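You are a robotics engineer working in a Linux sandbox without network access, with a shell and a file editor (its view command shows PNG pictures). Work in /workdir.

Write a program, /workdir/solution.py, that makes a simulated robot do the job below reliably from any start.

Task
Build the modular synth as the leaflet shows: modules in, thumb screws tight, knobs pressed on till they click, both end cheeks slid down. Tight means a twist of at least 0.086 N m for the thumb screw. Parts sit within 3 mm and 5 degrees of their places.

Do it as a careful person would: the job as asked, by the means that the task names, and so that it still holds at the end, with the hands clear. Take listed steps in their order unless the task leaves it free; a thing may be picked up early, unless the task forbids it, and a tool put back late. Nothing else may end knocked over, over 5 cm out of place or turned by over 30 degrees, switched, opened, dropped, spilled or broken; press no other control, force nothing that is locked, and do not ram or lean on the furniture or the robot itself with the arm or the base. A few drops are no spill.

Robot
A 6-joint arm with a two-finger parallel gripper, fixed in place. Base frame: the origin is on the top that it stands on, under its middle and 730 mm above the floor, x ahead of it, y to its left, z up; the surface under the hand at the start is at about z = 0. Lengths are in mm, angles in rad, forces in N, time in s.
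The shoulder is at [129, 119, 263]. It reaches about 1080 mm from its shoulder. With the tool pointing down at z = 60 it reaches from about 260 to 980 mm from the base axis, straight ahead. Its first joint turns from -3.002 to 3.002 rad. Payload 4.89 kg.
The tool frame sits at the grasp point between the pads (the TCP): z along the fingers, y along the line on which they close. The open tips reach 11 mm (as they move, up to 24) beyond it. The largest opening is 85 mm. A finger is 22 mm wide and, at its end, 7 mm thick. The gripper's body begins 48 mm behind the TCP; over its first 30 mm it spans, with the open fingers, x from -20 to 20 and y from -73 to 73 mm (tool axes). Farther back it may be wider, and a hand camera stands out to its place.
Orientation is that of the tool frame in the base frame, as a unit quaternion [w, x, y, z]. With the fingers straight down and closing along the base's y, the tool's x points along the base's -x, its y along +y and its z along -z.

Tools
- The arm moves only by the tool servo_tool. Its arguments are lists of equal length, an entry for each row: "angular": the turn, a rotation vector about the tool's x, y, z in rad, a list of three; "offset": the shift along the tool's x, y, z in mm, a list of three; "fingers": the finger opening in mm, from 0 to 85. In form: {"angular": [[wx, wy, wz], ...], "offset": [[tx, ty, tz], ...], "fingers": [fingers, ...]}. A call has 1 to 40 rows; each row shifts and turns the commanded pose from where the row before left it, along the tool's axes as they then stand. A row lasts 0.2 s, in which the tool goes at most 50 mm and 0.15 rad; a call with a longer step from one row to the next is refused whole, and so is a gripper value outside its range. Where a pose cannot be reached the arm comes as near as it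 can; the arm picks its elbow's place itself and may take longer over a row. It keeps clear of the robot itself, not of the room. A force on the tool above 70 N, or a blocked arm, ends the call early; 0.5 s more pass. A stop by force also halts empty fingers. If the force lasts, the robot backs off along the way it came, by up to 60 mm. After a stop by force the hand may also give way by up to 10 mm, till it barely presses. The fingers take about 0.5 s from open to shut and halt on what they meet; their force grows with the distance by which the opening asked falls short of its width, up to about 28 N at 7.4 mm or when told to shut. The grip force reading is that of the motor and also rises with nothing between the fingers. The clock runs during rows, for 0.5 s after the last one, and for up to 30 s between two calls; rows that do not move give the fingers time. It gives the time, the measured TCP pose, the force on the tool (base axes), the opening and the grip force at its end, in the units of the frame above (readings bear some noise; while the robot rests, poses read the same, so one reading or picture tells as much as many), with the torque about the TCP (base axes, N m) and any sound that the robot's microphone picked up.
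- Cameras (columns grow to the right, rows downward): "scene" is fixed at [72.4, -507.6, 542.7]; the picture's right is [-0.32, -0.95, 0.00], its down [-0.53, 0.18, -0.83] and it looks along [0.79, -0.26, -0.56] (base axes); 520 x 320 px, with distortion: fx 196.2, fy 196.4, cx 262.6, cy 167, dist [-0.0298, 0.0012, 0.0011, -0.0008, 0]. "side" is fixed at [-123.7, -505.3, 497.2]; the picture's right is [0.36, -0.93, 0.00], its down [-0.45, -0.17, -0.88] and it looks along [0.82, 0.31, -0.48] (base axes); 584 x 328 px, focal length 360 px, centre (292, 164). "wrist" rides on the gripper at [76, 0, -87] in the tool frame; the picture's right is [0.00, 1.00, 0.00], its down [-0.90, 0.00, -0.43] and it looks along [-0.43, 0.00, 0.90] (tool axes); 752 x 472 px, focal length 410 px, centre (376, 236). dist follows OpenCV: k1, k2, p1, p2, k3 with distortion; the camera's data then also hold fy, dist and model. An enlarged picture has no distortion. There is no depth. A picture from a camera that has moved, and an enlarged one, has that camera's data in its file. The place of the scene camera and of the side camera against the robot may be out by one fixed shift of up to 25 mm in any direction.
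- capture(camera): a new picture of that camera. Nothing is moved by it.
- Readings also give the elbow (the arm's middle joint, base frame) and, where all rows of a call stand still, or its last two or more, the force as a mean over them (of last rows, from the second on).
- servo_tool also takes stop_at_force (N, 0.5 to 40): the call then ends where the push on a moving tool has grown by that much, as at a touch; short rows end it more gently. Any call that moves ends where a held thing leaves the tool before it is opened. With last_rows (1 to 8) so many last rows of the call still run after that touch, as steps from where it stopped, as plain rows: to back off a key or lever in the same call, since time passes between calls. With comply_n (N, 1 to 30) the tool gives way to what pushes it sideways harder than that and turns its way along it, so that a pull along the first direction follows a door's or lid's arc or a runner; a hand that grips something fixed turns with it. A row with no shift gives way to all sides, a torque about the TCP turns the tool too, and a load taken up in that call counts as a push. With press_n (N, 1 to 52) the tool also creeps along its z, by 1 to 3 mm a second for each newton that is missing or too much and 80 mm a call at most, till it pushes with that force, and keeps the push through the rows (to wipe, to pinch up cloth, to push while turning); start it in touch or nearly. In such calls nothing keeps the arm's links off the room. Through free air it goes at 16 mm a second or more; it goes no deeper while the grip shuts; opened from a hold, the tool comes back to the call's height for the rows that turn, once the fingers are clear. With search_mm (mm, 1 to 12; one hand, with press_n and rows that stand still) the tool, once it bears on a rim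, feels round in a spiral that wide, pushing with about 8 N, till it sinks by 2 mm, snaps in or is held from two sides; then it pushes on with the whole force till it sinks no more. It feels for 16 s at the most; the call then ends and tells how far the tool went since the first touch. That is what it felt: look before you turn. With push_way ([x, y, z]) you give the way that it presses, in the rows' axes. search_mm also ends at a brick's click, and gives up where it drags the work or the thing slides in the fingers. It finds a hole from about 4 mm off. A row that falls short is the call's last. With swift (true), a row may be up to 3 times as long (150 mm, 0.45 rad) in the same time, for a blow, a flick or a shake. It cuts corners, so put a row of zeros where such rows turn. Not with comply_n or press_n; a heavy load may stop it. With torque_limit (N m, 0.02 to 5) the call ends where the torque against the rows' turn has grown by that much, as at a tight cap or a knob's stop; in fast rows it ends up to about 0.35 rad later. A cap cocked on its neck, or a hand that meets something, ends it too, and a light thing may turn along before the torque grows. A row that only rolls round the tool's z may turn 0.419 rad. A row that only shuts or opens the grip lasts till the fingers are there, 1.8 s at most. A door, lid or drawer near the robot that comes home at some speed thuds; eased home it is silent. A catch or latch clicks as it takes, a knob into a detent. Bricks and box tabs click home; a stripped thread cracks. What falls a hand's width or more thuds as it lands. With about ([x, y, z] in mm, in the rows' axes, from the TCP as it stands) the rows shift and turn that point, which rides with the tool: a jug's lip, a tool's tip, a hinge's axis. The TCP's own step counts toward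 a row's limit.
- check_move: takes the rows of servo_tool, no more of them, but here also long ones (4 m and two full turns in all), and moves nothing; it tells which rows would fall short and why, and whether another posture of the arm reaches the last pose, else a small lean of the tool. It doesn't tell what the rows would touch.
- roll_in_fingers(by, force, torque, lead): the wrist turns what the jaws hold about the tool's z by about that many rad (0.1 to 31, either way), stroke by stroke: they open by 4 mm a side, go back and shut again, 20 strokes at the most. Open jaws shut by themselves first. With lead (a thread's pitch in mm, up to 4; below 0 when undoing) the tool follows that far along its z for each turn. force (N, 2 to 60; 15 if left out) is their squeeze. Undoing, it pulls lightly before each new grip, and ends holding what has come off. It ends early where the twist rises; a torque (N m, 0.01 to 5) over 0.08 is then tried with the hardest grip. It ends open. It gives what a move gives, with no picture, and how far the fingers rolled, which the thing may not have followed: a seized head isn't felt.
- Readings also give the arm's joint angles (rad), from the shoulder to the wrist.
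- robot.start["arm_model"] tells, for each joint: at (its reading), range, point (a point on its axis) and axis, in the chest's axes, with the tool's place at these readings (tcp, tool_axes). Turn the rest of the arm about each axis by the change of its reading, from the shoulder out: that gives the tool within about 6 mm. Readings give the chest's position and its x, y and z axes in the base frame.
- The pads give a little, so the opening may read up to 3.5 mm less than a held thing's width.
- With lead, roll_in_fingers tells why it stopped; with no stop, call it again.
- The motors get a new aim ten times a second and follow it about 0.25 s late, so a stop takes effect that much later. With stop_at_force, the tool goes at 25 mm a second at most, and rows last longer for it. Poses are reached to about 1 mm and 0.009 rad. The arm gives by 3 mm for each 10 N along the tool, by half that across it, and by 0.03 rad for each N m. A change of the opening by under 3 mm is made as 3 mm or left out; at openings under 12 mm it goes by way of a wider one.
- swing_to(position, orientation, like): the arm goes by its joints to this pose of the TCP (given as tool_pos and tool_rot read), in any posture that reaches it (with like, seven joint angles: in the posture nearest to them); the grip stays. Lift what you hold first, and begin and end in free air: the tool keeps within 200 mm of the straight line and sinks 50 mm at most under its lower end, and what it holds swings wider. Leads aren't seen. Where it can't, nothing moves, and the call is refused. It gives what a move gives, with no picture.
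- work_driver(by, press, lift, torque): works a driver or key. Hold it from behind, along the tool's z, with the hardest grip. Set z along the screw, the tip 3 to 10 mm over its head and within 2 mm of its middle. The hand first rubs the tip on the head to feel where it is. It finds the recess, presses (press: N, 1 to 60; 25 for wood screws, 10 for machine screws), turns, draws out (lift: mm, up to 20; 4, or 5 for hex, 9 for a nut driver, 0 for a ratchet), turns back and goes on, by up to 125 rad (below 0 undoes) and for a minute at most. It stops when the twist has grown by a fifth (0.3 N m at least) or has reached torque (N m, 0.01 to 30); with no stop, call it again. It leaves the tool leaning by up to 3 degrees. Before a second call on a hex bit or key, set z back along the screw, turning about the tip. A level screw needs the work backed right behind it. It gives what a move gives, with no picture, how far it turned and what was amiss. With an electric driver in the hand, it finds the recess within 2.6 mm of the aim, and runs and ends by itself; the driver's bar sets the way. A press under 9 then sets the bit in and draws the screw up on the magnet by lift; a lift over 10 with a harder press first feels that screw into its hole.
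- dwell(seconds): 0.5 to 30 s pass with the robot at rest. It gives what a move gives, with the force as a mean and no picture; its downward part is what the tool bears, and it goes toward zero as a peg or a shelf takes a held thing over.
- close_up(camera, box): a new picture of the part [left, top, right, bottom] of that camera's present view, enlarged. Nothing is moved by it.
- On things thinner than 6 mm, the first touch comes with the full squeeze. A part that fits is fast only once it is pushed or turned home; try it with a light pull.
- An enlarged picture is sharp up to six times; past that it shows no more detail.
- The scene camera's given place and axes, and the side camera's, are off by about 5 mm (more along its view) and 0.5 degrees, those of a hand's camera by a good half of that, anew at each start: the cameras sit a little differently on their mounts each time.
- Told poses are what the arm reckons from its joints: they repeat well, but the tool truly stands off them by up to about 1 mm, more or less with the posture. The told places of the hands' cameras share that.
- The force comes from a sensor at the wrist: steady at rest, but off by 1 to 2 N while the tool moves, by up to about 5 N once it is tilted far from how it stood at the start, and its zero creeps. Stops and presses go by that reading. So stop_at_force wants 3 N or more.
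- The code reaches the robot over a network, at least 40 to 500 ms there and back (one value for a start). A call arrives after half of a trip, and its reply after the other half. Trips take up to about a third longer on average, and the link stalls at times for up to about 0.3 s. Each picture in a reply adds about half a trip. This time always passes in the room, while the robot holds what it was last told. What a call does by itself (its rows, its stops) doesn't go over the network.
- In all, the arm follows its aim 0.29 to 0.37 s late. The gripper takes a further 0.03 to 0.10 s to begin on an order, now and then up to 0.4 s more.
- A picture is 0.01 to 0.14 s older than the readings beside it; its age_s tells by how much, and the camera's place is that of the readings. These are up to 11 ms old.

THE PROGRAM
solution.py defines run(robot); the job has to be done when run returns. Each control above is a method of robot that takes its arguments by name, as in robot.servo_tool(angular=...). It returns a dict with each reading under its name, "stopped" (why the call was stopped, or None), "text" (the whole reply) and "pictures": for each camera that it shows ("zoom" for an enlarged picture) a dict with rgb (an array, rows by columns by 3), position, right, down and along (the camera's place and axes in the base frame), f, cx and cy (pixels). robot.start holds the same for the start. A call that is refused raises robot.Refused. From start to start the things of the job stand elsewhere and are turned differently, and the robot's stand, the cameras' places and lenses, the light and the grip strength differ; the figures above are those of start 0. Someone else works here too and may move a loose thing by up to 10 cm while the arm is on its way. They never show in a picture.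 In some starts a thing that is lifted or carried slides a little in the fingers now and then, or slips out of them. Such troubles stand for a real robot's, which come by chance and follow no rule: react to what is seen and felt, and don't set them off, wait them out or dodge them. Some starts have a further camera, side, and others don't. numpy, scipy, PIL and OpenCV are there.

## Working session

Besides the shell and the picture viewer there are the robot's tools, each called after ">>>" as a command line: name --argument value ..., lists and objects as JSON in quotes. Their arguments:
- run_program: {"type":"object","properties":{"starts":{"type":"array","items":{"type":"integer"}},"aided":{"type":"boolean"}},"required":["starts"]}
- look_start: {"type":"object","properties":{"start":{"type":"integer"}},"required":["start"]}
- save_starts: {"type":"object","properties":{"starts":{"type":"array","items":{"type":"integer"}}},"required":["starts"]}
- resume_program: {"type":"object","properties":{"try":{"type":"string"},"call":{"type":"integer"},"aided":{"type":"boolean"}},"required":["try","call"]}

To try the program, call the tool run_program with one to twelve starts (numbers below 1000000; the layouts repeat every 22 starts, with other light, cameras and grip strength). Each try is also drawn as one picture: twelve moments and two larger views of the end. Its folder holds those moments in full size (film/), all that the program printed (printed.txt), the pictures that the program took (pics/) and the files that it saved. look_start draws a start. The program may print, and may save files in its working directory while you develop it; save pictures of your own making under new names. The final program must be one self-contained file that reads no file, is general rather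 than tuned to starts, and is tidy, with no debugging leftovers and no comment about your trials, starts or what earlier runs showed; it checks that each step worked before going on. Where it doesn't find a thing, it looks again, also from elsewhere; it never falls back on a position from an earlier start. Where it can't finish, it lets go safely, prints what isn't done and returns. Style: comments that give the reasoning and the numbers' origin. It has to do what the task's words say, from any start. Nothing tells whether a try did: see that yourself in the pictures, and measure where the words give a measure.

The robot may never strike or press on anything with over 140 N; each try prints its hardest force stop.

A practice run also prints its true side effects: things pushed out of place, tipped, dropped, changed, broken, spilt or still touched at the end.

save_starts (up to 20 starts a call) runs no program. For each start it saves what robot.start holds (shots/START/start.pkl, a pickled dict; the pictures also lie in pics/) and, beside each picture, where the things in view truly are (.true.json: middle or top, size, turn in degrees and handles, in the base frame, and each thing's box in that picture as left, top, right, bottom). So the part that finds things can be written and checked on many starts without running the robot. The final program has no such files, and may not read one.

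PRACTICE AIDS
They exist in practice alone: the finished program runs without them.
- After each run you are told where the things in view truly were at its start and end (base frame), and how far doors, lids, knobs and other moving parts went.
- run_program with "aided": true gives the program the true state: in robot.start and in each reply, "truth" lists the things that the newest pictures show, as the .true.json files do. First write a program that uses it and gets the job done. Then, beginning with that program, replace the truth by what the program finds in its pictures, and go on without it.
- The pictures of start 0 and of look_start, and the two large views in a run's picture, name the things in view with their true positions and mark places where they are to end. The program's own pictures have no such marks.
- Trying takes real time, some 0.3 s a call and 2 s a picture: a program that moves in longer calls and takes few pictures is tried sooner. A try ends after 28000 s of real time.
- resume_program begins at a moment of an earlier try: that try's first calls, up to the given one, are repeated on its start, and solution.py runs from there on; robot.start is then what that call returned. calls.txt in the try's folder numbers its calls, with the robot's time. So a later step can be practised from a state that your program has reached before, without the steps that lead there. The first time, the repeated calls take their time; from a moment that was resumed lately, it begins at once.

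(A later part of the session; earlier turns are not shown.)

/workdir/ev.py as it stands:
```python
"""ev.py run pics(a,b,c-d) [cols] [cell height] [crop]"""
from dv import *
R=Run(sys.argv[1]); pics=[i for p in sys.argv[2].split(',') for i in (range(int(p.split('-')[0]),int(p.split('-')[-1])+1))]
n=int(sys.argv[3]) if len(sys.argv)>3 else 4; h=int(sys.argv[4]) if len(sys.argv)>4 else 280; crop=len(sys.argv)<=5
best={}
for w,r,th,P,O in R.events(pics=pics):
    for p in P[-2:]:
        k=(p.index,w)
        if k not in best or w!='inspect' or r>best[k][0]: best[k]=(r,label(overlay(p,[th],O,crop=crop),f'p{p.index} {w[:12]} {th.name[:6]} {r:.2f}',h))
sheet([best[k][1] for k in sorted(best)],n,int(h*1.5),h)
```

>>> run_program --starts '[81,82,83,84,85,86,87,88,89,90,91,92]' --aided true

```text
start 81: the program ran to its end; ended at 1806 s after 510 calls; force stops 0; side effects: none; picture: runs/031_start81/film.png
truly, at the start (base frame, mm): synth skiff middle [636.0, -126.0, 30.0], turned 176.0 degrees; oscillator module middle [359.0, -149.0, 24.0], turned -11.0 degrees; filter module middle [855.0, -281.0, 24.0], turned 170.0 degrees; envelope module middle [361.0, -303.0, 24.0], turned 114.0 degrees; amplifier module middle [846.0, -68.0, 24.0], turned -168.0 degrees; wooden end cheek middle [835.0, -388.0, 28.0], turned -90.0 degrees; wooden end cheek middle [368.0, -399.0, 28.0], turned -95.0 degrees; thumb screw middle [864.0, -451.0, 8.0], turned -16.0 degrees; thumb screw middle [628.0, -321.0, 8.0], turned -19.0 degrees; thumb screw middle [561.0, -252.0, 8.0], turned -82.0 degrees; thumb screw middle [338.0, -527.0, 8.0], turned -85.0 degrees; red knob middle [944.0, -371.0, 9.0], turned -118.0 degrees; red knob middle [257.0, -442.0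, 9.0], turned -161.0 degrees; yellow knob middle [964.0, -314.0, 9.0], turned 4.0 degrees; yellow knob middle [467.0, -396.0, 9.0], turned -38.0 degrees; blue knob middle [922.0, -493.0, 9.0], turned -87.0 degrees
truly, at the end (base frame, mm): synth skiff middle [634.0, -126.0, 30.0], turned 175.0 degrees; oscillator module middle [711.0, -133.0, 50.0], turned 175.0 degrees; filter module middle [660.0, -128.0, 50.0], turned 175.0 degrees; envelope module middle [608.0, -124.0, 50.0], turned 175.0 degrees; amplifier module middle [557.0, -119.0, 50.0], turned 175.0 degrees; wooden end cheek middle [749.0, -135.0, 35.0], turned -5.0 degrees; wooden end cheek middle [519.0, -117.0, 35.0], turned 175.0 degrees; thumb screw middle [552.0, -178.0, 56.0], turned -135.0 degrees; thumb screw middle [654.0, -187.0, 56.0], turned -88.0 degrees; thumb screw middle [706.0, -191.0, 56.0], turned -175.0 degrees; thumb screw middle [603.0, -183.0, 56.0], turned -117.0 degrees; red knob middle [713.0, -108.0, 66.0], turned 163.0 degrees; red knob middle [709.0, -158.0, 66.0], turned 106.0 degrees; yellow knob middle [658.0, -153.0, 66.0], turned -78.0 degrees; yellow knob middle [662.0, -103.0, 66.0], turned -105.0 degrees; blue knob middle [606.0, -149.0, 66.0], turned -136.0 degrees
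rear yellow knob: the fingers closed to 0 mm on the yellow knob, not 19
The synth is built.
calls 510 pics 157 t 1806 real 2659 cpu 115 from 03:56

start 82: the program ran to its end; ended at 2294 s after 760 calls; force stops 0; side effects: none; picture: runs/031_start82/film.png
truly, at the start (base frame, mm): synth skiff middle [626.0, -200.0, 30.0], turned -101.0 degrees; oscillator module middle [412.0, -261.0, 24.0], turned -162.0 degrees; filter module middle [953.0, -298.0, 24.0], turned -103.0 degrees; envelope module middle [305.0, -188.0, 24.0], turned -169.0 degrees; amplifier module middle [783.0, -132.0, 24.0], turned 157.0 degrees; wooden end cheek middle [844.0, -432.0, 28.0], turned -86.0 degrees; wooden end cheek middle [392.0, -360.0, 28.0], turned -91.0 degrees; thumb screw middle [804.0, -352.0, 8.0], turned 147.0 degrees; thumb screw middle [953.0, -368.0, 8.0], turned -68.0 degrees; thumb screw middle [349.0, -407.0, 8.0], turned 50.0 degrees; thumb screw middle [411.0, -445.0, 8.0], turned -135.0 degrees; red knob middle [621.0, -368.0, 9.0], turned 95.0 degrees; red knob middle [296.0, -398.0, 9.0], turned -155.0 degrees; yellow knob middle [979.0, -512.0, 9.0], turned 138.0 degrees; yellow knob middle [341.0, -458.0, 9.0], turned -19.0 degrees; blue knob middle [735.0, -438.0, 9.0], turned -94.0 degrees
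truly, at the end (base frame, mm): synth skiff middle [626.0, -199.0, 30.0], turned -101.0 degrees; oscillator module middle [641.0, -124.0, 50.0], turned -101.0 degrees; filter module middle [631.0, -174.0, 50.0], turned -101.0 degrees; envelope module middle [621.0, -225.0, 50.0], turned -101.0 degrees; amplifier module middle [612.0, -275.0, 50.0], turned -101.0 degrees; wooden end cheek middle [648.0, -85.0, 35.0], turned 79.0 degrees; wooden end cheek middle [605.0, -313.0, 35.0], turned -101.0 degrees; thumb screw middle [699.0, -134.0, 56.0], turned 136.0 degrees; thumb screw middle [670.0, -286.0, 56.0], turned -6.0 degrees; thumb screw middle [689.0, -185.0, 56.0], turned -62.0 degrees; thumb screw middle [680.0, -235.0, 56.0], turned -30.0 degrees; red knob middle [616.0, -119.0, 66.0], turned 143.0 degrees; red knob middle [665.0, -129.0, 66.0], turned -90.0 degrees; yellow knob middle [655.0, -179.0, 66.0], turned 1.0 degrees; yellow knob middle [606.0, -169.0, 66.0], turned 48.0 degrees; blue knob middle [646.0, -230.0, 66.0], turned -74.0 degrees
oscillator module: the oscillator left the fingers
thumb screw of the oscillator: the thumb screw of the oscillator does not go in
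thumb screw of the oscillator: the thumb screw of the oscillator does not go in
The synth is built.
calls 760 pics 215 t 2294 real 3438 cpu 188 from 03:57

start 83: the program ran to its end; ended at 2039 s after 615 calls; force stops 0; side effects: none; picture: runs/031_start83/film.png
truly, at the start (base frame, mm): synth skiff middle [555.0, -200.0, 30.0], turned 93.0 degrees; oscillator module middle [410.0, -193.0, 24.0], turned -152.0 degrees; filter module middle [928.0, -371.0, 24.0], turned 164.0 degrees; envelope module middle [261.0, -207.0, 24.0], turned -1.0 degrees; amplifier module middle [755.0, -147.0, 24.0], turned 176.0 degrees; wooden end cheek middle [765.0, -332.0, 28.0], turned -123.0 degrees; wooden end cheek middle [318.0, -414.0, 28.0], turned -83.0 degrees; thumb screw middle [673.0, -322.0, 8.0], turned -61.0 degrees; thumb screw middle [512.0, -364.0, 8.0], turned 125.0 degrees; thumb screw middle [327.0, -301.0, 8.0], turned 49.0 degrees; red knob middle [828.0, -99.0, 9.0], turned -58.0 degrees; red knob middle [267.0, -351.0, 9.0], turned -31.0 degrees; yellow knob middle [736.0, -412.0, 9.0], turned -87.0 degrees; yellow knob middle [331.0, -346.0, 9.0], turned -5.0 degrees; blue knob middle [854.0, -303.0, 9.0], turned -176.0 degrees; blue knob middle [211.0, -522.0, 9.0], turned -73.0 degrees
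truly, at the end (base frame, mm): synth skiff middle [552.0, -199.0, 30.0], turned 92.0 degrees; oscillator module middle [555.0, -277.0, 50.0], turned 92.0 degrees; filter module middle [552.0, -225.0, 50.0], turned 92.0 degrees; envelope module middle [551.0, -173.0, 50.0], turned 92.0 degrees; amplifier module middle [550.0, -122.0, 50.0], turned 92.0 degrees; wooden end cheek middle [555.0, -315.0, 35.0], turned -88.0 degrees; wooden end cheek middle [548.0, -84.0, 35.0], turned 92.0 degrees; thumb screw middle [491.0, -124.0, 56.0], turned 145.0 degrees; thumb screw middle [495.0, -278.0, 56.0], turned 130.0 degrees; thumb screw middle [492.0, -175.0, 56.0], turned 114.0 degrees; thumb screw middle [494.0, -226.0, 56.0], turned 129.0 degrees; red knob middle [580.0, -276.0, 66.0], turned -40.0 degrees; red knob middle [530.0, -277.0, 66.0], turned 15.0 degrees; yellow knob middle [527.0, -225.0, 66.0], turned -40.0 degrees; yellow knob middle [577.0, -224.0, 66.0], turned 70.0 degrees; blue knob middle [526.0, -174.0, 66.0], turned -173.0 degrees
filter module: the filter left the fingers
filter module: no filter was found that the hand can get at
envelope module: the fingers closed to 0 mm on the envelope, not 12
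thumb screw of the filter: the screw left the fingers
The synth is built.
calls 615 pics 196 t 2039 real 2885 cpu 203 from 03:57

start 84: the program ran to its end; ended at 1705 s after 502 calls; force stops 0; side effects: none; picture: runs/031_start84/film.png
truly, at the start (base frame, mm): synth skiff middle [610.0, -233.0, 30.0], turned 180.0 degrees; oscillator module middle [518.0, -63.0, 24.0], turned -22.0 degrees; filter module middle [771.0, -12.0, 24.0], turned -144.0 degrees; envelope module middle [407.0, -150.0, 24.0], turned -4.0 degrees; amplifier module middle [869.0, -292.0, 24.0], turned -168.0 degrees; wooden end cheek middle [819.0, -401.0, 28.0], turned -95.0 degrees; wooden end cheek middle [382.0, -324.0, 28.0], turned 5.0 degrees; thumb screw middle [768.0, -133.0, 8.0], turned -107.0 degrees; thumb screw middle [914.0, -509.0, 8.0], turned 18.0 degrees; thumb screw middle [663.0, -127.0, 8.0], turned 177.0 degrees; red knob middle [775.0, -198.0, 9.0], turned -166.0 degrees; red knob middle [356.0, -429.0, 9.0], turned 8.0 degrees; yellow knob middle [668.0, -419.0, 9.0], turned 148.0 degrees; yellow knob middle [309.0, -367.0, 9.0], turned 76.0 degrees; blue knob middle [776.0, -262.0, 9.0], turned -14.0 degrees; blue knob middle [301.0, -215.0, 9.0], turned -75.0 degrees
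truly, at the end (base frame, mm): synth skiff middle [609.0, -234.0, 30.0], turned 179.0 degrees; oscillator module middle [687.0, -236.0, 50.0], turned 179.0 degrees; filter module middle [636.0, -235.0, 50.0], turned 179.0 degrees; envelope module middle [584.0, -234.0, 50.0], turned 179.0 degrees; amplifier module middle [532.0, -234.0, 50.0], turned 179.0 degrees; wooden end cheek middle [725.0, -236.0, 35.0], turned -1.0 degrees; wooden end cheek middle [494.0, -233.0, 35.0], turned 179.0 degrees; thumb screw middle [634.0, -294.0, 56.0], turned -120.0 degrees; thumb screw middle [583.0, -293.0, 56.0], turned -109.0 degrees; thumb screw middle [686.0, -294.0, 56.0], turned -135.0 degrees; thumb screw middle [531.0, -292.0, 56.0], turned -138.0 degrees; red knob middle [687.0, -211.0, 66.0], turned 133.0 degrees; red knob middle [687.0, -261.0, 66.0], turned -9.0 degrees; yellow knob middle [636.0, -210.0, 66.0], turned 117.0 degrees; yellow knob middle [635.0, -260.0, 66.0], turned 45.0 degrees; blue knob middle [584.0, -259.0, 66.0], turned -75.0 degrees
The synth is built.
calls 502 pics 148 t 1705 real 2472 cpu 96 from 03:57

start 85: the program ran to its end; ended at 2273 s after 718 calls; force stops 1, the hardest at 70 N; side effects: none; picture: runs/031_start85/film.png
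truly, at the start (base frame, mm): synth skiff middle [568.0, -306.0, 30.0], turned -178.0 degrees; oscillator module middle [389.0, -243.0, 24.0], turned 179.0 degrees; filter module middle [895.0, -229.0, 24.0], turned 49.0 degrees; envelope module middle [256.0, -184.0, 24.0], turned -167.0 degrees; amplifier module middle [773.0, -155.0, 24.0], turned -16.0 degrees; wooden end cheek middle [841.0, -502.0, 28.0], turned 3.0 degrees; wooden end cheek middle [289.0, -389.0, 28.0], turned -87.0 degrees; thumb screw middle [723.0, -263.0, 8.0], turned 75.0 degrees; thumb screw middle [779.0, -351.0, 8.0], turned 60.0 degrees; thumb screw middle [403.0, -434.0, 8.0], turned -63.0 degrees; thumb screw middle [372.0, -58.0, 8.0], turned 59.0 degrees; red knob middle [773.0, -429.0, 9.0], turned 89.0 degrees; red knob middle [285.0, -439.0, 9.0], turned -56.0 degrees; yellow knob middle [793.0, -572.0, 9.0], turned 7.0 degrees; yellow knob middle [393.0, -357.0, 9.0], turned -142.0 degrees; blue knob middle [626.0, -138.0, 9.0], turned 53.0 degrees
truly, at the end (base frame, mm): synth skiff middle [567.0, -307.0, 30.0], turned -178.0 degrees; oscillator module middle [644.0, -305.0, 50.0], turned -178.0 degrees; filter module middle [592.0, -307.0, 50.0], turned -178.0 degrees; envelope module middle [541.0, -308.0, 50.0], turned -178.0 degrees; amplifier module middle [490.0, -310.0, 50.0], turned -178.0 degrees; wooden end cheek middle [841.0, -502.0, 28.0], turned 3.0 degrees; wooden end cheek middle [289.0, -389.0, 28.0], turned -87.0 degrees; thumb screw middle [491.0, -368.0, 56.0], turned -150.0 degrees; thumb screw middle [543.0, -367.0, 56.0], turned 101.0 degrees; thumb screw middle [645.0, -364.0, 56.0], turned -143.0 degrees; thumb screw middle [594.0, -365.0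, 56.0], turned 93.0 degrees; red knob middle [645.0, -330.0, 66.0], turned 45.0 degrees; red knob middle [643.0, -280.0, 66.0], turned -79.0 degrees; yellow knob middle [791.0, -595.0, 9.0], turned 24.0 degrees; yellow knob middle [593.0, -332.0, 66.0], turned -125.0 degrees; blue knob middle [626.0, -138.0, 9.0], turned 53.0 degrees
thumb screw of the amplifier: the thumb screw of the amplifier does not go in
thumb screw of the amplifier: the screw left the fingers
front yellow knob: a move was stopped: stopped in row 2: the force on the tool passed its limit at 70 N (the readings are from after the stop); the commanded pose is now the measured one
front yellow knob: no yellow knob was found that the hand can get at
front yellow knob: the fingers closed to 0 mm on the yellow knob, not 19
front yellow knob: no yellow knob was found that the hand can get at
front yellow knob: no yellow knob was found that the hand can get at
front yellow knob: no yellow knob was found that the hand can get at
front yellow knob: no yellow knob was found that the hand can get at
front yellow knob: no yellow knob was found that the hand can get at
front yellow knob: no yellow knob was found that the hand can get at
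front yellow knob: no yellow knob was found that the hand can get at
front yellow knob: no yellow knob was found that the hand can get at
front yellow knob: no yellow knob was found that the hand can get at
giving up on the front yellow knob
Not done: front yellow knob, rear blue knob, front blue knob, rear white knob, front white knob, left cheek, right cheek
calls 718 pics 252 t 2273 real 3351 cpu 322 from 03:57

start 86: the program ran to its end; ended at 1799 s after 483 calls; force stops 0; side effects: none; picture: runs/031_start86/film.png
truly, at the start (base frame, mm): synth skiff middle [572.0, -230.0, 30.0], turned -178.0 degrees; oscillator module middle [372.0, -163.0, 24.0], turned -167.0 degrees; filter module middle [890.0, -89.0, 24.0], turned -180.0 degrees; envelope module middle [255.0, -139.0, 24.0], turned -163.0 degrees; amplifier module middle [704.0, -44.0, 24.0], turned 171.0 degrees; wooden end cheek middle [903.0, -304.0, 28.0], turned 92.0 degrees; wooden end cheek middle [335.0, -388.0, 28.0], turned -90.0 degrees; thumb screw middle [782.0, -346.0, 8.0], turned -89.0 degrees; thumb screw middle [846.0, -391.0, 8.0], turned -22.0 degrees; thumb screw middle [362.0, -344.0, 8.0], turned 80.0 degrees; thumb screw middle [612.0, -106.0, 8.0], turned 73.0 degrees; red knob middle [742.0, -390.0, 9.0], turned 0.0 degrees; red knob middle [376.0, -273.0, 9.0], turned 34.0 degrees; yellow knob middle [710.0, -342.0, 9.0], turned 27.0 degrees; yellow knob middle [406.0, -346.0, 9.0], turned 91.0 degrees; blue knob middle [905.0, -200.0, 9.0], turned 123.0 degrees
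truly, at the end (base frame, mm): synth skiff middle [571.0, -231.0, 30.0], turned -179.0 degrees; oscillator module middle [649.0, -230.0, 50.0], turned -179.0 degrees; filter module middle [597.0, -231.0, 50.0], turned -179.0 degrees; envelope module middle [546.0, -232.0, 50.0], turned -179.0 degrees; amplifier module middle [495.0, -233.0, 50.0], turned -179.0 degrees; wooden end cheek middle [687.0, -229.0, 35.0], turned 1.0 degrees; wooden end cheek middle [456.0, -234.0, 35.0], turned -179.0 degrees; thumb screw middle [598.0, -289.0, 56.0], turned -155.0 degrees; thumb screw middle [547.0, -290.0, 56.0], turned -45.0 degrees; thumb screw middle [649.0, -289.0, 56.0], turned -108.0 degrees; thumb screw middle [495.0, -291.0, 56.0], turned -149.0 degrees; red knob middle [649.0, -255.0, 66.0], turned -43.0 degrees; red knob middle [648.0, -205.0, 66.0], turned 6.0 degrees; yellow knob middle [597.0, -256.0, 66.0], turned -17.0 degrees; yellow knob middle [596.0, -206.0, 66.0], turned 76.0 degrees; blue knob middle [546.0, -257.0, 66.0], turned 50.0 degrees
The synth is built.
calls 483 pics 145 t 1798 real 2498 cpu 97 from 03:57

start 87: the program ran to its end; ended at 1637 s after 485 calls; force stops 0; side effects: none; picture: runs/031_start87/film.png
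truly, at the start (base frame, mm): synth skiff middle [684.0, -283.0, 30.0], turned 179.0 degrees; oscillator module middle [492.0, -325.0, 24.0], turned 15.0 degrees; filter module middle [997.0, -114.0, 24.0], turned 113.0 degrees; envelope module middle [375.0, -318.0, 24.0], turned -13.0 degrees; amplifier module middle [883.0, -287.0, 24.0], turned -176.0 degrees; wooden end cheek middle [953.0, -409.0, 28.0], turned -74.0 degrees; wooden end cheek middle [404.0, -434.0, 28.0], turned -103.0 degrees; thumb screw middle [740.0, -467.0, 8.0], turned 5.0 degrees; thumb screw middle [842.0, -428.0, 8.0], turned 54.0 degrees; thumb screw middle [634.0, -413.0, 20.0], turned 2.0 degrees; thumb screw middle [353.0, -195.0, 8.0], turned 177.0 degrees; red knob middle [766.0, -144.0, 9.0], turned 152.0 degrees; red knob middle [297.0, -447.0, 9.0], turned -41.0 degrees; yellow knob middle [1004.0, -262.0, 9.0], turned -83.0 degrees; yellow knob middle [656.0, -175.0, 9.0], turned 19.0 degrees; blue knob middle [415.0, -111.0, 9.0], turned 68.0 degrees
truly, at the end (base frame, mm): synth skiff middle [683.0, -283.0, 30.0], turned 178.0 degrees; oscillator module middle [760.0, -286.0, 50.0], turned 178.0 degrees; filter module middle [709.0, -285.0, 50.0], turned 178.0 degrees; envelope module middle [658.0, -283.0, 50.0], turned 178.0 degrees; amplifier module middle [606.0, -281.0, 50.0], turned 178.0 degrees; wooden end cheek middle [798.0, -287.0, 35.0], turned -2.0 degrees; wooden end cheek middle [568.0, -280.0, 35.0], turned 178.0 degrees; thumb screw middle [656.0, -342.0, 56.0], turned -84.0 degrees; thumb screw middle [604.0, -340.0, 56.0], turned -144.0 degrees; thumb screw middle [758.0, -344.0, 56.0], turned -7.0 degrees; thumb screw middle [707.0, -343.0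, 56.0], turned -123.0 degrees; red knob middle [759.0, -311.0, 66.0], turned 77.0 degrees; red knob middle [761.0, -261.0, 66.0], turned -13.0 degrees; yellow knob middle [708.0, -310.0, 66.0], turned -145.0 degrees; yellow knob middle [710.0, -260.0, 66.0], turned 4.0 degrees; blue knob middle [659.0, -258.0, 66.0], turned 8.0 degrees
The synth is built.
calls 485 pics 146 t 1637 real 2383 cpu 98 from 03:57

start 88: the program ran to its end; ended at 1645 s after 510 calls; force stops 0; side effects: none; picture: runs/031_start88/film.png
truly, at the start (base frame, mm): synth skiff middle [651.0, -166.0, 30.0], turned 157.0 degrees; oscillator module middle [449.0, -241.0, 24.0], turned 171.0 degrees; filter module middle [975.0, -212.0, 24.0], turned 107.0 degrees; envelope module middle [345.0, -206.0, 24.0], turned 7.0 degrees; amplifier module middle [843.0, -278.0, 24.0], turned -175.0 degrees; wooden end cheek middle [853.0, -409.0, 28.0], turned -99.0 degrees; wooden end cheek middle [436.0, -386.0, 28.0], turned -91.0 degrees; thumb screw middle [872.0, -26.0, 8.0], turned -110.0 degrees; thumb screw middle [688.0, -321.0, 8.0], turned 61.0 degrees; thumb screw middle [336.0, -329.0, 8.0], turned -150.0 degrees; thumb screw middle [482.0, -422.0, 8.0], turned -5.0 degrees; red knob middle [943.0, -291.0, 9.0], turned -23.0 degrees; red knob middle [484.0, -341.0, 9.0], turned 9.0 degrees; yellow knob middle [819.0, -22.0, 9.0], turned 63.0 degrees; yellow knob middle [428.0, -47.0, 9.0], turned 39.0 degrees; blue knob middle [289.0, -411.0, 9.0], turned -99.0 degrees
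truly, at the end (base frame, mm): synth skiff middle [649.0, -167.0, 30.0], turned 156.0 degrees; oscillator module middle [720.0, -199.0, 50.0], turned 156.0 degrees; filter module middle [674.0, -177.0, 50.0], turned 156.0 degrees; envelope module middle [626.0, -157.0, 50.0], turned 155.0 degrees; amplifier module middle [580.0, -135.0, 50.0], turned 156.0 degrees; wooden end cheek middle [755.0, -214.0, 35.0], turned -24.0 degrees; wooden end cheek middle [545.0, -119.0, 35.0], turned 156.0 degrees; thumb screw middle [695.0, -252.0, 56.0], turned -129.0 degrees; thumb screw middle [648.0, -231.0, 56.0], turned -121.0 degrees; thumb screw middle [555.0, -189.0, 56.0], turned -107.0 degrees; thumb screw middle [602.0, -210.0, 56.0], turned -158.0 degrees; red knob middle [730.0, -176.0, 66.0], turned 75.0 degrees; red knob middle [710.0, -221.0, 66.0], turned -33.0 degrees; yellow knob middle [684.0, -155.0, 66.0], turned -33.0 degrees; yellow knob middle [663.0, -200.0, 66.0], turned -48.0 degrees; blue knob middle [616.0, -179.0, 66.0], turned -132.0 degrees
The synth is built.
calls 510 pics 150 t 1645 real 2445 cpu 101 from 03:57

start 89: the program ran to its end; ended at 2116 s after 625 calls; force stops 0; side effects: none; picture: runs/031_start89/film.png
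truly, at the start (base frame, mm): synth skiff middle [702.0, -131.0, 30.0], turned 22.0 degrees; oscillator module middle [514.0, -254.0, 24.0], turned -174.0 degrees; filter module middle [1065.0, -177.0, 24.0], turned -21.0 degrees; envelope module middle [425.0, -258.0, 24.0], turned -179.0 degrees; amplifier module middle [900.0, -227.0, 24.0], turned 167.0 degrees; wooden end cheek middle [955.0, -428.0, 28.0], turned -100.0 degrees; wooden end cheek middle [395.0, -546.0, 28.0], turned 134.0 degrees; thumb screw middle [852.0, -448.0, 8.0], turned -30.0 degrees; thumb screw middle [786.0, -340.0, 8.0], turned 111.0 degrees; thumb screw middle [648.0, -364.0, 8.0], turned 13.0 degrees; thumb screw middle [421.0, -417.0, 8.0], turned 19.0 degrees; red knob middle [984.0, -490.0, 9.0], turned 73.0 degrees; red knob middle [509.0, -145.0, 9.0], turned -50.0 degrees; yellow knob middle [741.0, -364.0, 9.0], turned -164.0 degrees; yellow knob middle [587.0, -463.0, 9.0], turned -78.0 degrees; blue knob middle [846.0, -399.0, 9.0], turned -118.0 degrees
truly, at the end (base frame, mm): synth skiff middle [699.0, -129.0, 30.0], turned 23.0 degrees; oscillator module middle [628.0, -160.0, 50.0], turned 23.0 degrees; filter module middle [676.0, -140.0, 50.0], turned 23.0 degrees; envelope module middle [723.0, -119.0, 50.0], turned 23.0 degrees; amplifier module middle [770.0, -98.0, 50.0], turned 23.0 degrees; wooden end cheek middle [805.0, -84.0, 35.0], turned 23.0 degrees; wooden end cheek middle [593.0, -174.0, 35.0], turned -157.0 degrees; thumb screw middle [747.0, -44.0, 56.0], turned -167.0 degrees; thumb screw middle [605.0, -105.0, 56.0], turned 92.0 degrees; thumb screw middle [699.0, -64.0, 56.0], turned 92.0 degrees; thumb screw middle [652.0, -85.0, 56.0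], turned 62.0 degrees; red knob middle [638.0, -183.0, 66.0], turned 56.0 degrees; red knob middle [619.0, -137.0, 66.0], turned -88.0 degrees; yellow knob middle [666.0, -117.0, 66.0], turned 153.0 degrees; yellow knob middle [686.0, -163.0, 66.0], turned -85.0 degrees; blue knob middle [713.0, -96.0, 66.0], turned -154.0 degrees
envelope module: the envelope left the fingers
thumb screw of the envelope: the screw left the fingers
thumb screw of the amplifier: the screw left the fingers
rear yellow knob: the yellow knob left the fingers
The synth is built.
calls 625 pics 197 t 2116 real 3142 cpu 198 from 03:56

start 90: the program ran to its end; ended at 1694 s after 496 calls; force stops 0; side effects: none; picture: runs/031_start90/film.png
truly, at the start (base frame, mm): synth skiff middle [649.0, -302.0, 30.0], turned -179.0 degrees; oscillator module middle [452.0, -313.0, 24.0], turned 168.0 degrees; filter module middle [986.0, -248.0, 24.0], turned -157.0 degrees; envelope module middle [323.0, -137.0, 24.0], turned 157.0 degrees; amplifier module middle [780.0, -53.0, 24.0], turned -124.0 degrees; wooden end cheek middle [835.0, -421.0, 28.0], turned -99.0 degrees; wooden end cheek middle [356.0, -456.0, 28.0], turned -96.0 degrees; thumb screw middle [871.0, -348.0, 8.0], turned 114.0 degrees; thumb screw middle [825.0, -210.0, 8.0], turned -168.0 degrees; thumb screw middle [474.0, -412.0, 8.0], turned -37.0 degrees; thumb screw middle [370.0, -496.0, 8.0], turned -170.0 degrees; red knob middle [830.0, -371.0, 9.0], turned 135.0 degrees; red knob middle [485.0, -74.0, 9.0], turned -54.0 degrees; yellow knob middle [642.0, -119.0, 9.0], turned 158.0 degrees; yellow knob middle [444.0, -209.0, 9.0], turned -16.0 degrees; blue knob middle [865.0,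 -212.0, 9.0], turned 177.0 degrees
truly, at the end (base frame, mm): synth skiff middle [647.0, -302.0, 30.0], turned 180.0 degrees; oscillator module middle [724.0, -303.0, 50.0], turned 179.0 degrees; filter module middle [672.0, -303.0, 50.0], turned 179.0 degrees; envelope module middle [621.0, -302.0, 50.0], turned 179.0 degrees; amplifier module middle [569.0, -302.0, 50.0], turned 179.0 degrees; wooden end cheek middle [762.0, -303.0, 35.0], turned 0.0 degrees; wooden end cheek middle [531.0, -301.0, 35.0], turned 180.0 degrees; thumb screw middle [672.0, -362.0, 56.0], turned -82.0 degrees; thumb screw middle [723.0, -362.0, 56.0], turned -83.0 degrees; thumb screw middle [620.0, -361.0, 56.0], turned -114.0 degrees; thumb screw middle [569.0, -361.0, 56.0], turned -83.0 degrees; red knob middle [724.0, -278.0, 66.0], turned 134.0 degrees; red knob middle [724.0, -328.0, 66.0], turned -116.0 degrees; yellow knob middle [672.0, -328.0, 66.0], turned 99.0 degrees; yellow knob middle [673.0, -278.0, 66.0], turned -63.0 degrees; blue knob middle [621.0, -327.0, 66.0], turned 116.0 degrees
The synth is built.
calls 496 pics 147 t 1694 real 2566 cpu 104 from 03:56

start 91: the program ran to its end; ended at 1708 s after 511 calls; force stops 0; side effects: none; picture: runs/031_start91/film.png
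truly, at the start (base frame, mm): synth skiff middle [612.0, -115.0, 30.0], turned -105.0 degrees; oscillator module middle [466.0, -229.0, 24.0], turned 175.0 degrees; filter module middle [948.0, -327.0, 24.0], turned 178.0 degrees; envelope module middle [375.0, -258.0, 24.0], turned -179.0 degrees; amplifier module middle [792.0, -282.0, 24.0], turned -19.0 degrees; wooden end cheek middle [917.0, -531.0, 28.0], turned 175.0 degrees; wooden end cheek middle [427.0, -421.0, 28.0], turned -106.0 degrees; thumb screw middle [799.0, -385.0, 8.0], turned 126.0 degrees; thumb screw middle [799.0, -156.0, 8.0], turned 3.0 degrees; thumb screw middle [506.0, -345.0, 8.0], turned 43.0 degrees; thumb screw middle [336.0, -363.0, 8.0], turned -172.0 degrees; red knob middle [875.0, -332.0, 9.0], turned -51.0 degrees; red knob middle [523.0, -454.0, 9.0], turned -121.0 degrees; yellow knob middle [397.0, -351.0, 9.0], turned 17.0 degrees; blue knob middle [911.0, -419.0, 9.0], turned -90.0 degrees; blue knob middle [350.0, -546.0, 9.0], turned -43.0 degrees
truly, at the end (base frame, mm): synth skiff middle [611.0, -115.0, 30.0], turned -105.0 degrees; oscillator module middle [631.0, -41.0, 50.0], turned -106.0 degrees; filter module middle [617.0, -90.0, 50.0], turned -105.0 degrees; envelope module middle [604.0, -141.0, 50.0], turned -105.0 degrees; amplifier module middle [591.0, -190.0, 50.0], turned -105.0 degrees; wooden end cheek middle [641.0, -4.0, 35.0], turned 75.0 degrees; wooden end cheek middle [581.0, -227.0, 35.0], turned -105.0 degrees; thumb screw middle [688.0, -56.0, 56.0], turned 162.0 degrees; thumb screw middle [675.0, -106.0, 56.0], turned 119.0 degrees; thumb screw middle [662.0, -156.0, 56.0], turned 112.0 degrees; thumb screw middle [648.0, -205.0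, 56.0], turned -48.0 degrees; red knob middle [655.0, -48.0, 66.0], turned -39.0 degrees; red knob middle [607.0, -34.0, 66.0], turned -78.0 degrees; yellow knob middle [642.0, -97.0, 66.0], turned 74.0 degrees; yellow knob middle [593.0, -84.0, 66.0], turned 78.0 degrees; blue knob middle [628.0, -147.0, 66.0], turned -77.0 degrees
The synth is built.
calls 511 pics 151 t 1708 real 2506 cpu 98 from 03:57

start 92: the program ran to its end; ended at 1781 s after 517 calls; force stops 0; side effects: none; picture: runs/031_start92/film.png
truly, at the start (base frame, mm): synth skiff middle [640.0, -249.0, 30.0], turned 179.0 degrees; oscillator module middle [441.0, -241.0, 24.0], turned 179.0 degrees; filter module middle [920.0, -62.0, 24.0], turned -141.0 degrees; envelope module middle [325.0, -208.0, 24.0], turned -179.0 degrees; amplifier module middle [844.0, -212.0, 24.0], turned -176.0 degrees; wooden end cheek middle [798.0, -371.0, 28.0], turned -102.0 degrees; wooden end cheek middle [388.0, -413.0, 28.0], turned -91.0 degrees; thumb screw middle [837.0, -308.0, 8.0], turned -102.0 degrees; thumb screw middle [547.0, -89.0, 8.0], turned -30.0 degrees; thumb screw middle [306.0, -109.0, 8.0], turned -59.0 degrees; red knob middle [591.0, -124.0, 9.0], turned -157.0 degrees; red knob middle [436.0, -367.0, 9.0], turned 139.0 degrees; yellow knob middle [924.0, -459.0, 9.0], turned 97.0 degrees; yellow knob middle [478.0, -365.0, 9.0], turned 34.0 degrees; blue knob middle [1014.0, -339.0, 9.0], turned -94.0 degrees; blue knob middle [485.0, -134.0, 9.0], turned -132.0 degrees
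truly, at the end (base frame, mm): synth skiff middle [640.0, -250.0, 30.0], turned 178.0 degrees; oscillator module middle [718.0, -252.0, 50.0], turned 178.0 degrees; filter module middle [666.0, -250.0, 50.0], turned 178.0 degrees; envelope module middle [615.0, -249.0, 50.0], turned 178.0 degrees; amplifier module middle [564.0, -247.0, 50.0], turned 178.0 degrees; wooden end cheek middle [755.0, -253.0, 35.0], turned -2.0 degrees; wooden end cheek middle [525.0, -246.0, 35.0], turned 179.0 degrees; thumb screw middle [613.0, -308.0, 56.0], turned -142.0 degrees; thumb screw middle [561.0, -306.0, 56.0], turned -101.0 degrees; thumb screw middle [664.0, -309.0, 56.0], turned -92.0 degrees; thumb screw middle [715.0, -311.0, 56.0], turned -112.0 degrees; red knob middle [719.0, -227.0, 66.0], turned 154.0 degrees; red knob middle [717.0, -277.0, 66.0], turned 168.0 degrees; yellow knob middle [666.0, -275.0, 66.0], turned 33.0 degrees; yellow knob middle [667.0, -225.0, 66.0], turned -59.0 degrees; blue knob middle [614.0, -274.0, 66.0], turned -171.0 degrees
right cheek: the cheek left the fingers
The synth is built.
calls 517 pics 160 t 1780 real 2650 cpu 104 from 03:56
```

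```bash
cd /workdir; grep -n '!!!' runs/031_start85/log.txt | cut -c1-130; n=$(grep -n 'passed its limit' runs/031_start85/log.txt | head -1 | cut -d: -f1); sed -n "$((n-22)),$((n+4))p" runs/031_start85/log.txt | cut -c1-200; grep 'lens' runs/031_start85/log.txt | cut -c1-160
```

```text
678: 298 p81    1111    !!! Trouble the thumb screw of the amplifier does not go in
733: 330 p93    1191     !!! Lost the screw left the fingers
1076: 465 p134   1669      !!! Blocked a move was stopped: stopped in row 2: the force on the tool passed its limit at 70 N (the r
1110: 488 p145   1718    !!! Lost no yellow knob was found that the hand can get at
1152: 517 p157   1800       !!! Lost the fingers closed to 0 mm on the yellow knob, not 19
1186: 540 p168   1852    !!! Lost no yellow knob was found that the hand can get at
1219: 561 p178   1905    !!! Lost no yellow knob was found that the hand can get at
1237: 582 p188   1944    !!! Lost no yellow knob was found that the hand can get at
1271: 605 p199   2004    !!! Lost no yellow knob was found that the hand can get at
1305: 628 p210   2061    !!! Lost no yellow knob was found that the hand can get at
1338: 649 p220   2112    !!! Lost no yellow knob was found that the hand can get at
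1356: 670 p230   2150    !!! Lost no yellow knob was found that the hand can get at
1390: 693 p241   2205    !!! Lost no yellow knob was found that the hand can get at
1424: 716 p252   2261    !!! Lost no yellow knob was found that the hand can get at
1427: 717 p252   2270   !!! Trouble giving up on the front yellow knob
 459 p132   1646  build front yellow knob
 459 p132   1646   fetch front yellow knob
 459 p132   1646    inspect <yellow knob [ 791.9 -572.     8.5] yaw 0.0>
 460 p132   1651     ~servo n18 f -> [794.0, -532.1, 155.4] w85.1 F[-0.1, -0.7, 0.0] 
 461 p133   1651     best_of 0.35 screw
 461 p133   1651     best_of 0.29 screw
 461 p133   1651     best_of 0.73 yellow knob
 461 p133   1651     best_of 0.53 yellow knob
 461 p133   1651     best_of 0.60 yellow knob
 461 p133   1651     best_of 0.30 screw
 461 p133   1651     best_of 0.32 screw
 461 p133   1651     best_of 0.73 yellow knob
 461 p133   1651     best_of 0.54 yellow knob
 461 p133   1651     best_of 0.60 yellow knob
 461 p133   1651     support 0.84 in inspect
 461 p133   1651     either_end 0.73 <yellow knob [ 792.3 -572.1    8.5] yaw 0.0> stage 0
 461 p133   1651     -> True <yellow knob [ 792.3 -572.1    8.5] yaw 0.0> TRUE [793.0, -572.0, 9.0] yaw 7.0 tilt 0
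 461 p133   1651    bring_nearer <yellow knob [ 792.3 -572.1    8.5] yaw 0.0>
 461 p133   1651     take <yellow knob [ 792.3 -572.1    8.5] yaw 0.0> grasp(tilt 22 w19 o35 askew True)
 462 p133   1663      ~servo n17 f -> [799.3, -550.6, 115.3] w35.6 F[0.7, -0.2, -0.7] 
 463 p134   1663      merit 0.58 in take
 464 p134   1668      ~servo n19 f4.0 -> [793.8, -564.5, 32.1] w35.6 F[0.5, -0.8, -0.1] 
 465 p134   1669      ~servo n3 f -> [795.5, -564.4, 39.2] w0.0 F[-0.3, -1.4, -0.4] stopped in row 2: the force on the tool passed its limit at 70 N (the 
 465 p134   1669      !!! Blocked a move was stopped: stopped in row 2: the force on the tool passed its limit at 70 N (the readings are from after the stop); the commanded pose is now the measured on
 465 p134   1669   withdraw
 466 p134   1673    ~servo n15 f12.0 -> [795.4, -563.5, 108.4] w0.0 F[0.6, -0.3, -0.4] 
 466 p134   1673   survey
  31 p15      48    lens [ 2.3  0.3 -1.9] skiff <skiff [ 567.3 -306.9   25.9] yaw -177.5> far 992.0 leaflet [ 552.4 -488.3]
 319 p91    1143    lens [ 2.3  0.3 -1.9] skiff <skiff [ 567.2 -309.    25.9] yaw -178.0> far 992.0 leaflet [ 552.3 -488.9]
 349 p102   1222    lens [ 2.3  0.3 -1.9] skiff <skiff [ 567.2 -309.    25.9] yaw -178.0> far 992.0 leaflet [ 552.2 -488. ]
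 486 p144   1702    lens [ 2.3  0.3 -1.9] skiff <skiff [ 566.1 -307.8   25.9] yaw -178.3> far 992.0 leaflet [ 552.7 -488.6]
 509 p155   1756    lens [ 2.3  0.3 -1.9] skiff <skiff [ 566.1 -307.8   25.9] yaw -178.3> far 992.0 leaflet [ 552.6 -488.5]
 538 p167   1833    lens [ 2.3  0.3 -1.9] skiff <skiff [ 566.1 -307.8   25.9] yaw -178.3> far 992.0 leaflet [ 552.7 -488.7]
 559 p177   1888    lens [ 2.3  0.3 -1.9] skiff <skiff [ 566.1 -307.8   25.9] yaw -178.3> far 992.0 leaflet [ 552.3 -488.1]
 582 p188   1944    lens [ 2.3  0.3 -1.9] skiff <skiff [ 566.1 -307.8   25.9] yaw -178.3> far 992.0 leaflet [ 552.9 -488.6]
 603 p198   1986    lens [ 2.3  0.3 -1.9] skiff <skiff [ 566.1 -307.8   25.9] yaw -178.3> far 992.0 leaflet [ 552.5 -488.4]
 626 p209   2042    lens [ 2.3  0.3 -1.9] skiff <skiff [ 566.1 -307.8   25.9] yaw -178.3> far 992.0 leaflet [ 552.7 -488.6]
 647 p219   2097    lens [ 2.3  0.3 -1.9] skiff <skiff [ 566.1 -307.8   25.9] yaw -178.3> far 992.0 leaflet [ 552.2 -488. ]
 670 p230   2150    lens [ 2.3  0.3 -1.9] skiff <skiff [ 566.1 -307.8   25.9] yaw -178.3> far 992.0 leaflet [ 552.8 -488.6]
 691 p240   2189    lens [ 2.3  0.3 -1.9] skiff <skiff [ 566.1 -307.8   25.9] yaw -178.3> far 992.0 leaflet [ 552.4 -488.3]
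 714 p251   2243    lens [ 2.3  0.3 -1.9] skiff <skiff [ 566.1 -307.8   25.9] yaw -178.3> far 992.0 leaflet [ 552.6 -488.7]
```

View /workdir/runs/031_start85/film.png

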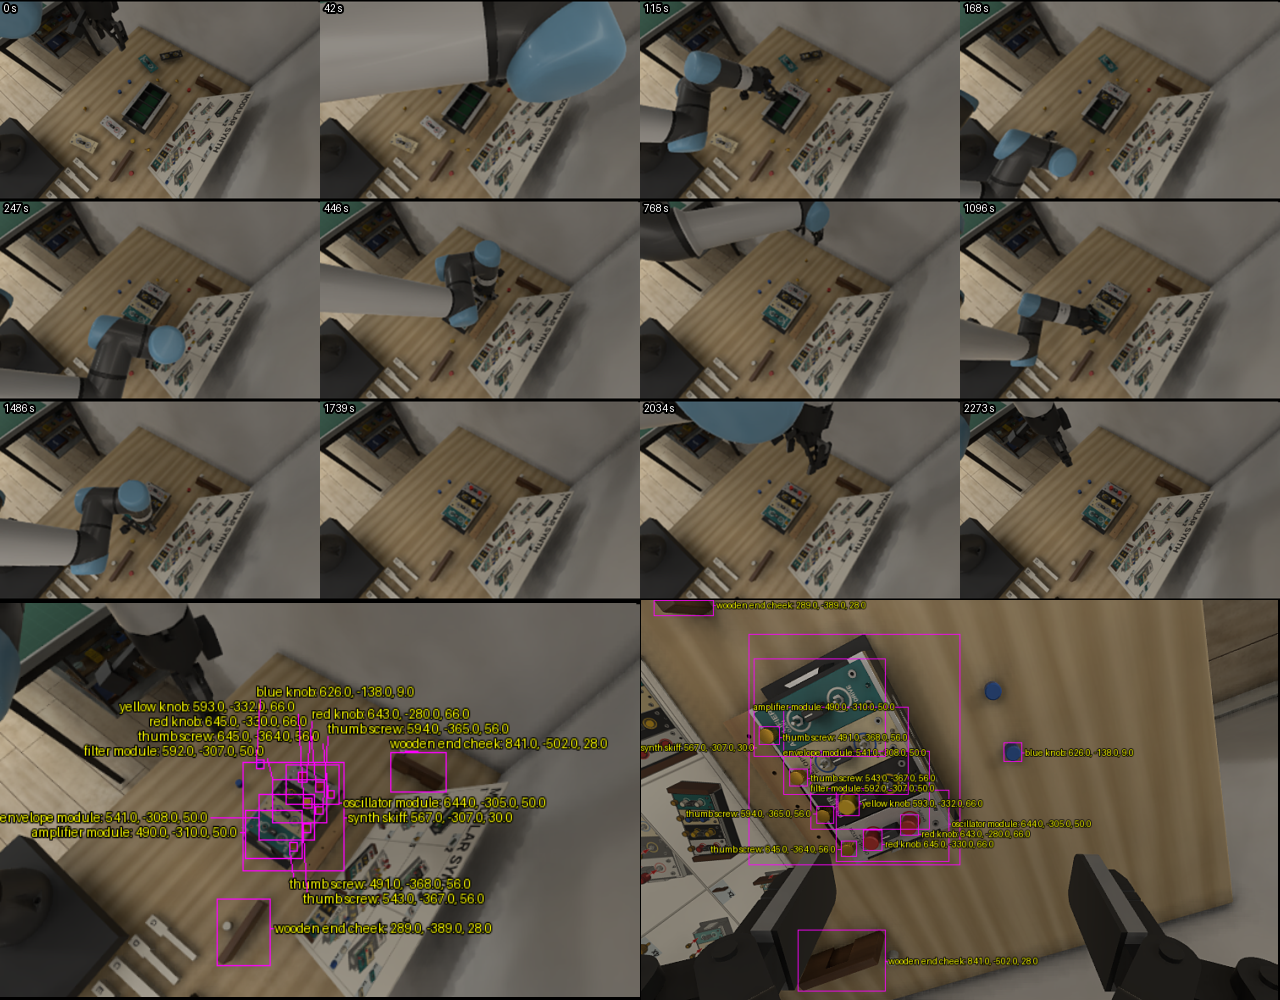

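```bash
cd /workdir && sed -n '1098,1186p' runs/031_start85/log.txt | grep -v 'best_of\|n[0-9]* f -> .* w85' | cut -c1-220; ./py ev.py 031_start85 133,134,145,156,157,168 3 300 nocrop
```

```text
 488 p145   1718     support 0.85 in inspect
 488 p145   1718     either_end 0.74 <yellow knob [ 790.3 -579.2    8.5] yaw 0.0> stage 0
 488 p145   1718     -> True <yellow knob [ 790.3 -579.2    8.5] yaw 0.0> TRUE [790.0, -579.0, 9.0] yaw 14.0 tilt 0
 488 p145   1718    bring_nearer <yellow knob [ 790.3 -579.2    8.5] yaw 0.0>
 488 p145   1718    !!! Lost no yellow knob was found that the hand can get at
 488 p145   1718   withdraw
 489 p145   1728    ~servo n10 f12.0 -> [790.8, -539.6, 199.7] w85.1 F[1.2, -1.2, 0.1] 
 489 p145   1728   survey
 509 p155   1756    support 0.80 in survey
 509 p155   1756    lens [ 2.3  0.3 -1.9] skiff <skiff [ 566.1 -307.8   25.9] yaw -178.3> far 992.0 leaflet [ 552.6 -488.5]
 509 p155   1756    loose white knob[888, -441] cheek[841, -502] blue knob[625, -139] cheek[289, -390] white knob[271, -350] blue knob[548, -136] yellow knob[790, -579] white knob[129, -330]s1 white knob[184, -332]
 509 p155   1756   fetch front yellow knob
 509 p155   1756    inspect <yellow knob [ 790.1 -579.1    8.5] yaw 0.0>
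 511 p156   1774     support 0.85 in inspect
 511 p156   1774     either_end 0.74 <yellow knob [ 790.2 -579.1    8.5] yaw 0.0> stage 0
 511 p156   1774     -> True <yellow knob [ 790.2 -579.1    8.5] yaw 0.0> TRUE [790.0, -579.0, 9.0] yaw 14.0 tilt 0
 511 p156   1774    bring_nearer <yellow knob [ 790.2 -579.1    8.5] yaw 0.0>
 511 p156   1774     take <yellow knob [ 790.2 -579.1    8.5] yaw 0.0> grasp(tilt 22 w19 o35 askew True)
 512 p156   1789      ~servo n30 f -> [797.2, -557.3, 115.9] w35.2 F[1.0, -1.1, 0.4] 
 513 p157   1789      merit 0.48 in take
 514 p157   1794      ~servo n19 f4.0 -> [792.0, -572.4, 32.2] w35.2 F[0.5, -0.5, -0.5] 
 515 p157   1796      ~servo n3 f -> [793.6, -572.0, 36.2] w0.0 F[2.3, 2.2, 7.2] 
 515 p157   1796      back_out grasp(tilt 22 w19 o35 askew True) the fingers closed to 0 mm on the yellow knob, not 19
 516 p157   1798       ~servo n3 f -> [793.6, -571.8, 35.7] w34.8 F[0.8, -1.4, -1.0] 
 517 p157   1800       ~servo n6 f -> [795.6, -557.6, 112.3] w34.8 F[0.6, -0.9, -1.0] 
 517 p157   1800       !!! Lost the fingers closed to 0 mm on the yellow knob, not 19
 517 p157   1800   withdraw
 518 p157   1804    ~servo n15 f12.0 -> [795.9, -558.1, 181.7] w34.8 F[0.6, -0.8, -1.0] 
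 518 p157   1804   survey
 519 p157   1808    ~servo n20 f -> [253.5, -97.7, 378.3] w84.7 F[-0.1, -0.3, 0.5] 
 521 p158   1811    ~servo n6 f -> [434.1, -96.9, 379.9] w84.7 F[0.2, 0.7, 0.1] 
 523 p159   1813    ~servo n6 f -> [614.6, -96.8, 379.7] w84.7 F[-0.2, 0.0, -0.3] 
 525 p160   1815    ~servo n6 f -> [820.6, -74.6, 331.2] w84.7 F[0.6, -0.6, 0.7] 
 527 p161   1819    ~servo n11 f -> [777.4, -226.3, 313.3] w84.7 F[-0.4, 0.2, 0.4] 
 529 p162   1822    ~servo n11 f -> [780.6, -375.0, 331.1] w84.7 F[0.3, 0.4, 0.4] 
 531 p163   1824    ~servo n6 f -> [604.6, -367.5, 379.3] w84.7 F[0.4, -0.3, 0.2] 
 533 p164   1826    ~servo n6 f -> [424.5, -367.8, 379.6] w84.7 F[1.1, -0.4, 0.0] 
 535 p165   1829    ~servo n6 f -> [244.7, -367.1, 379.2] w84.7 F[0.5, -0.7, 0.7] 
 537 p166   1833    ~servo n14 f -> [315.0, -138.0, 386.0] w84.7 F[-0.1, -0.8, -0.3] 
 538 p167   1833    support 0.82 in survey
 538 p167   1833    lens [ 2.3  0.3 -1.9] skiff <skiff [ 566.1 -307.8   25.9] yaw -178.3> far 992.0 leaflet [ 552.7 -488.7]
 538 p167   1833    loose white knob[888, -441] cheek[841, -502] yellow knob[791, -596] blue knob[625, -139] cheek[289, -390] blue knob[548, -136] white knob[271, -350] white knob[127, -334]s1 white knob[181, -334]s1
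 538 p167   1833   fetch front yellow knob
 538 p167   1833    inspect <yellow knob [ 790.6 -595.6    8.5] yaw 0.0>
 539 p167   1852     ~servo n19 f -> [793.8, -555.8, 155.7] w84.7 F[0.2, -1.2, 0.0] 
 540 p168   1852     support 0.84 in inspect
 540 p168   1852     either_end 0.72 <yellow knob [ 791.  -595.4    8.5] yaw 0.0> stage 0
 540 p168   1852     -> True <yellow knob [ 791.  -595.4    8.5] yaw 0.0> TRUE [791.0, -595.0, 9.0] yaw 24.0 tilt 0
 540 p168   1852    bring_nearer <yellow knob [ 791.  -595.4    8.5] yaw 0.0>
 540 p168   1852    !!! Lost no yellow knob was found that the hand can get at
```

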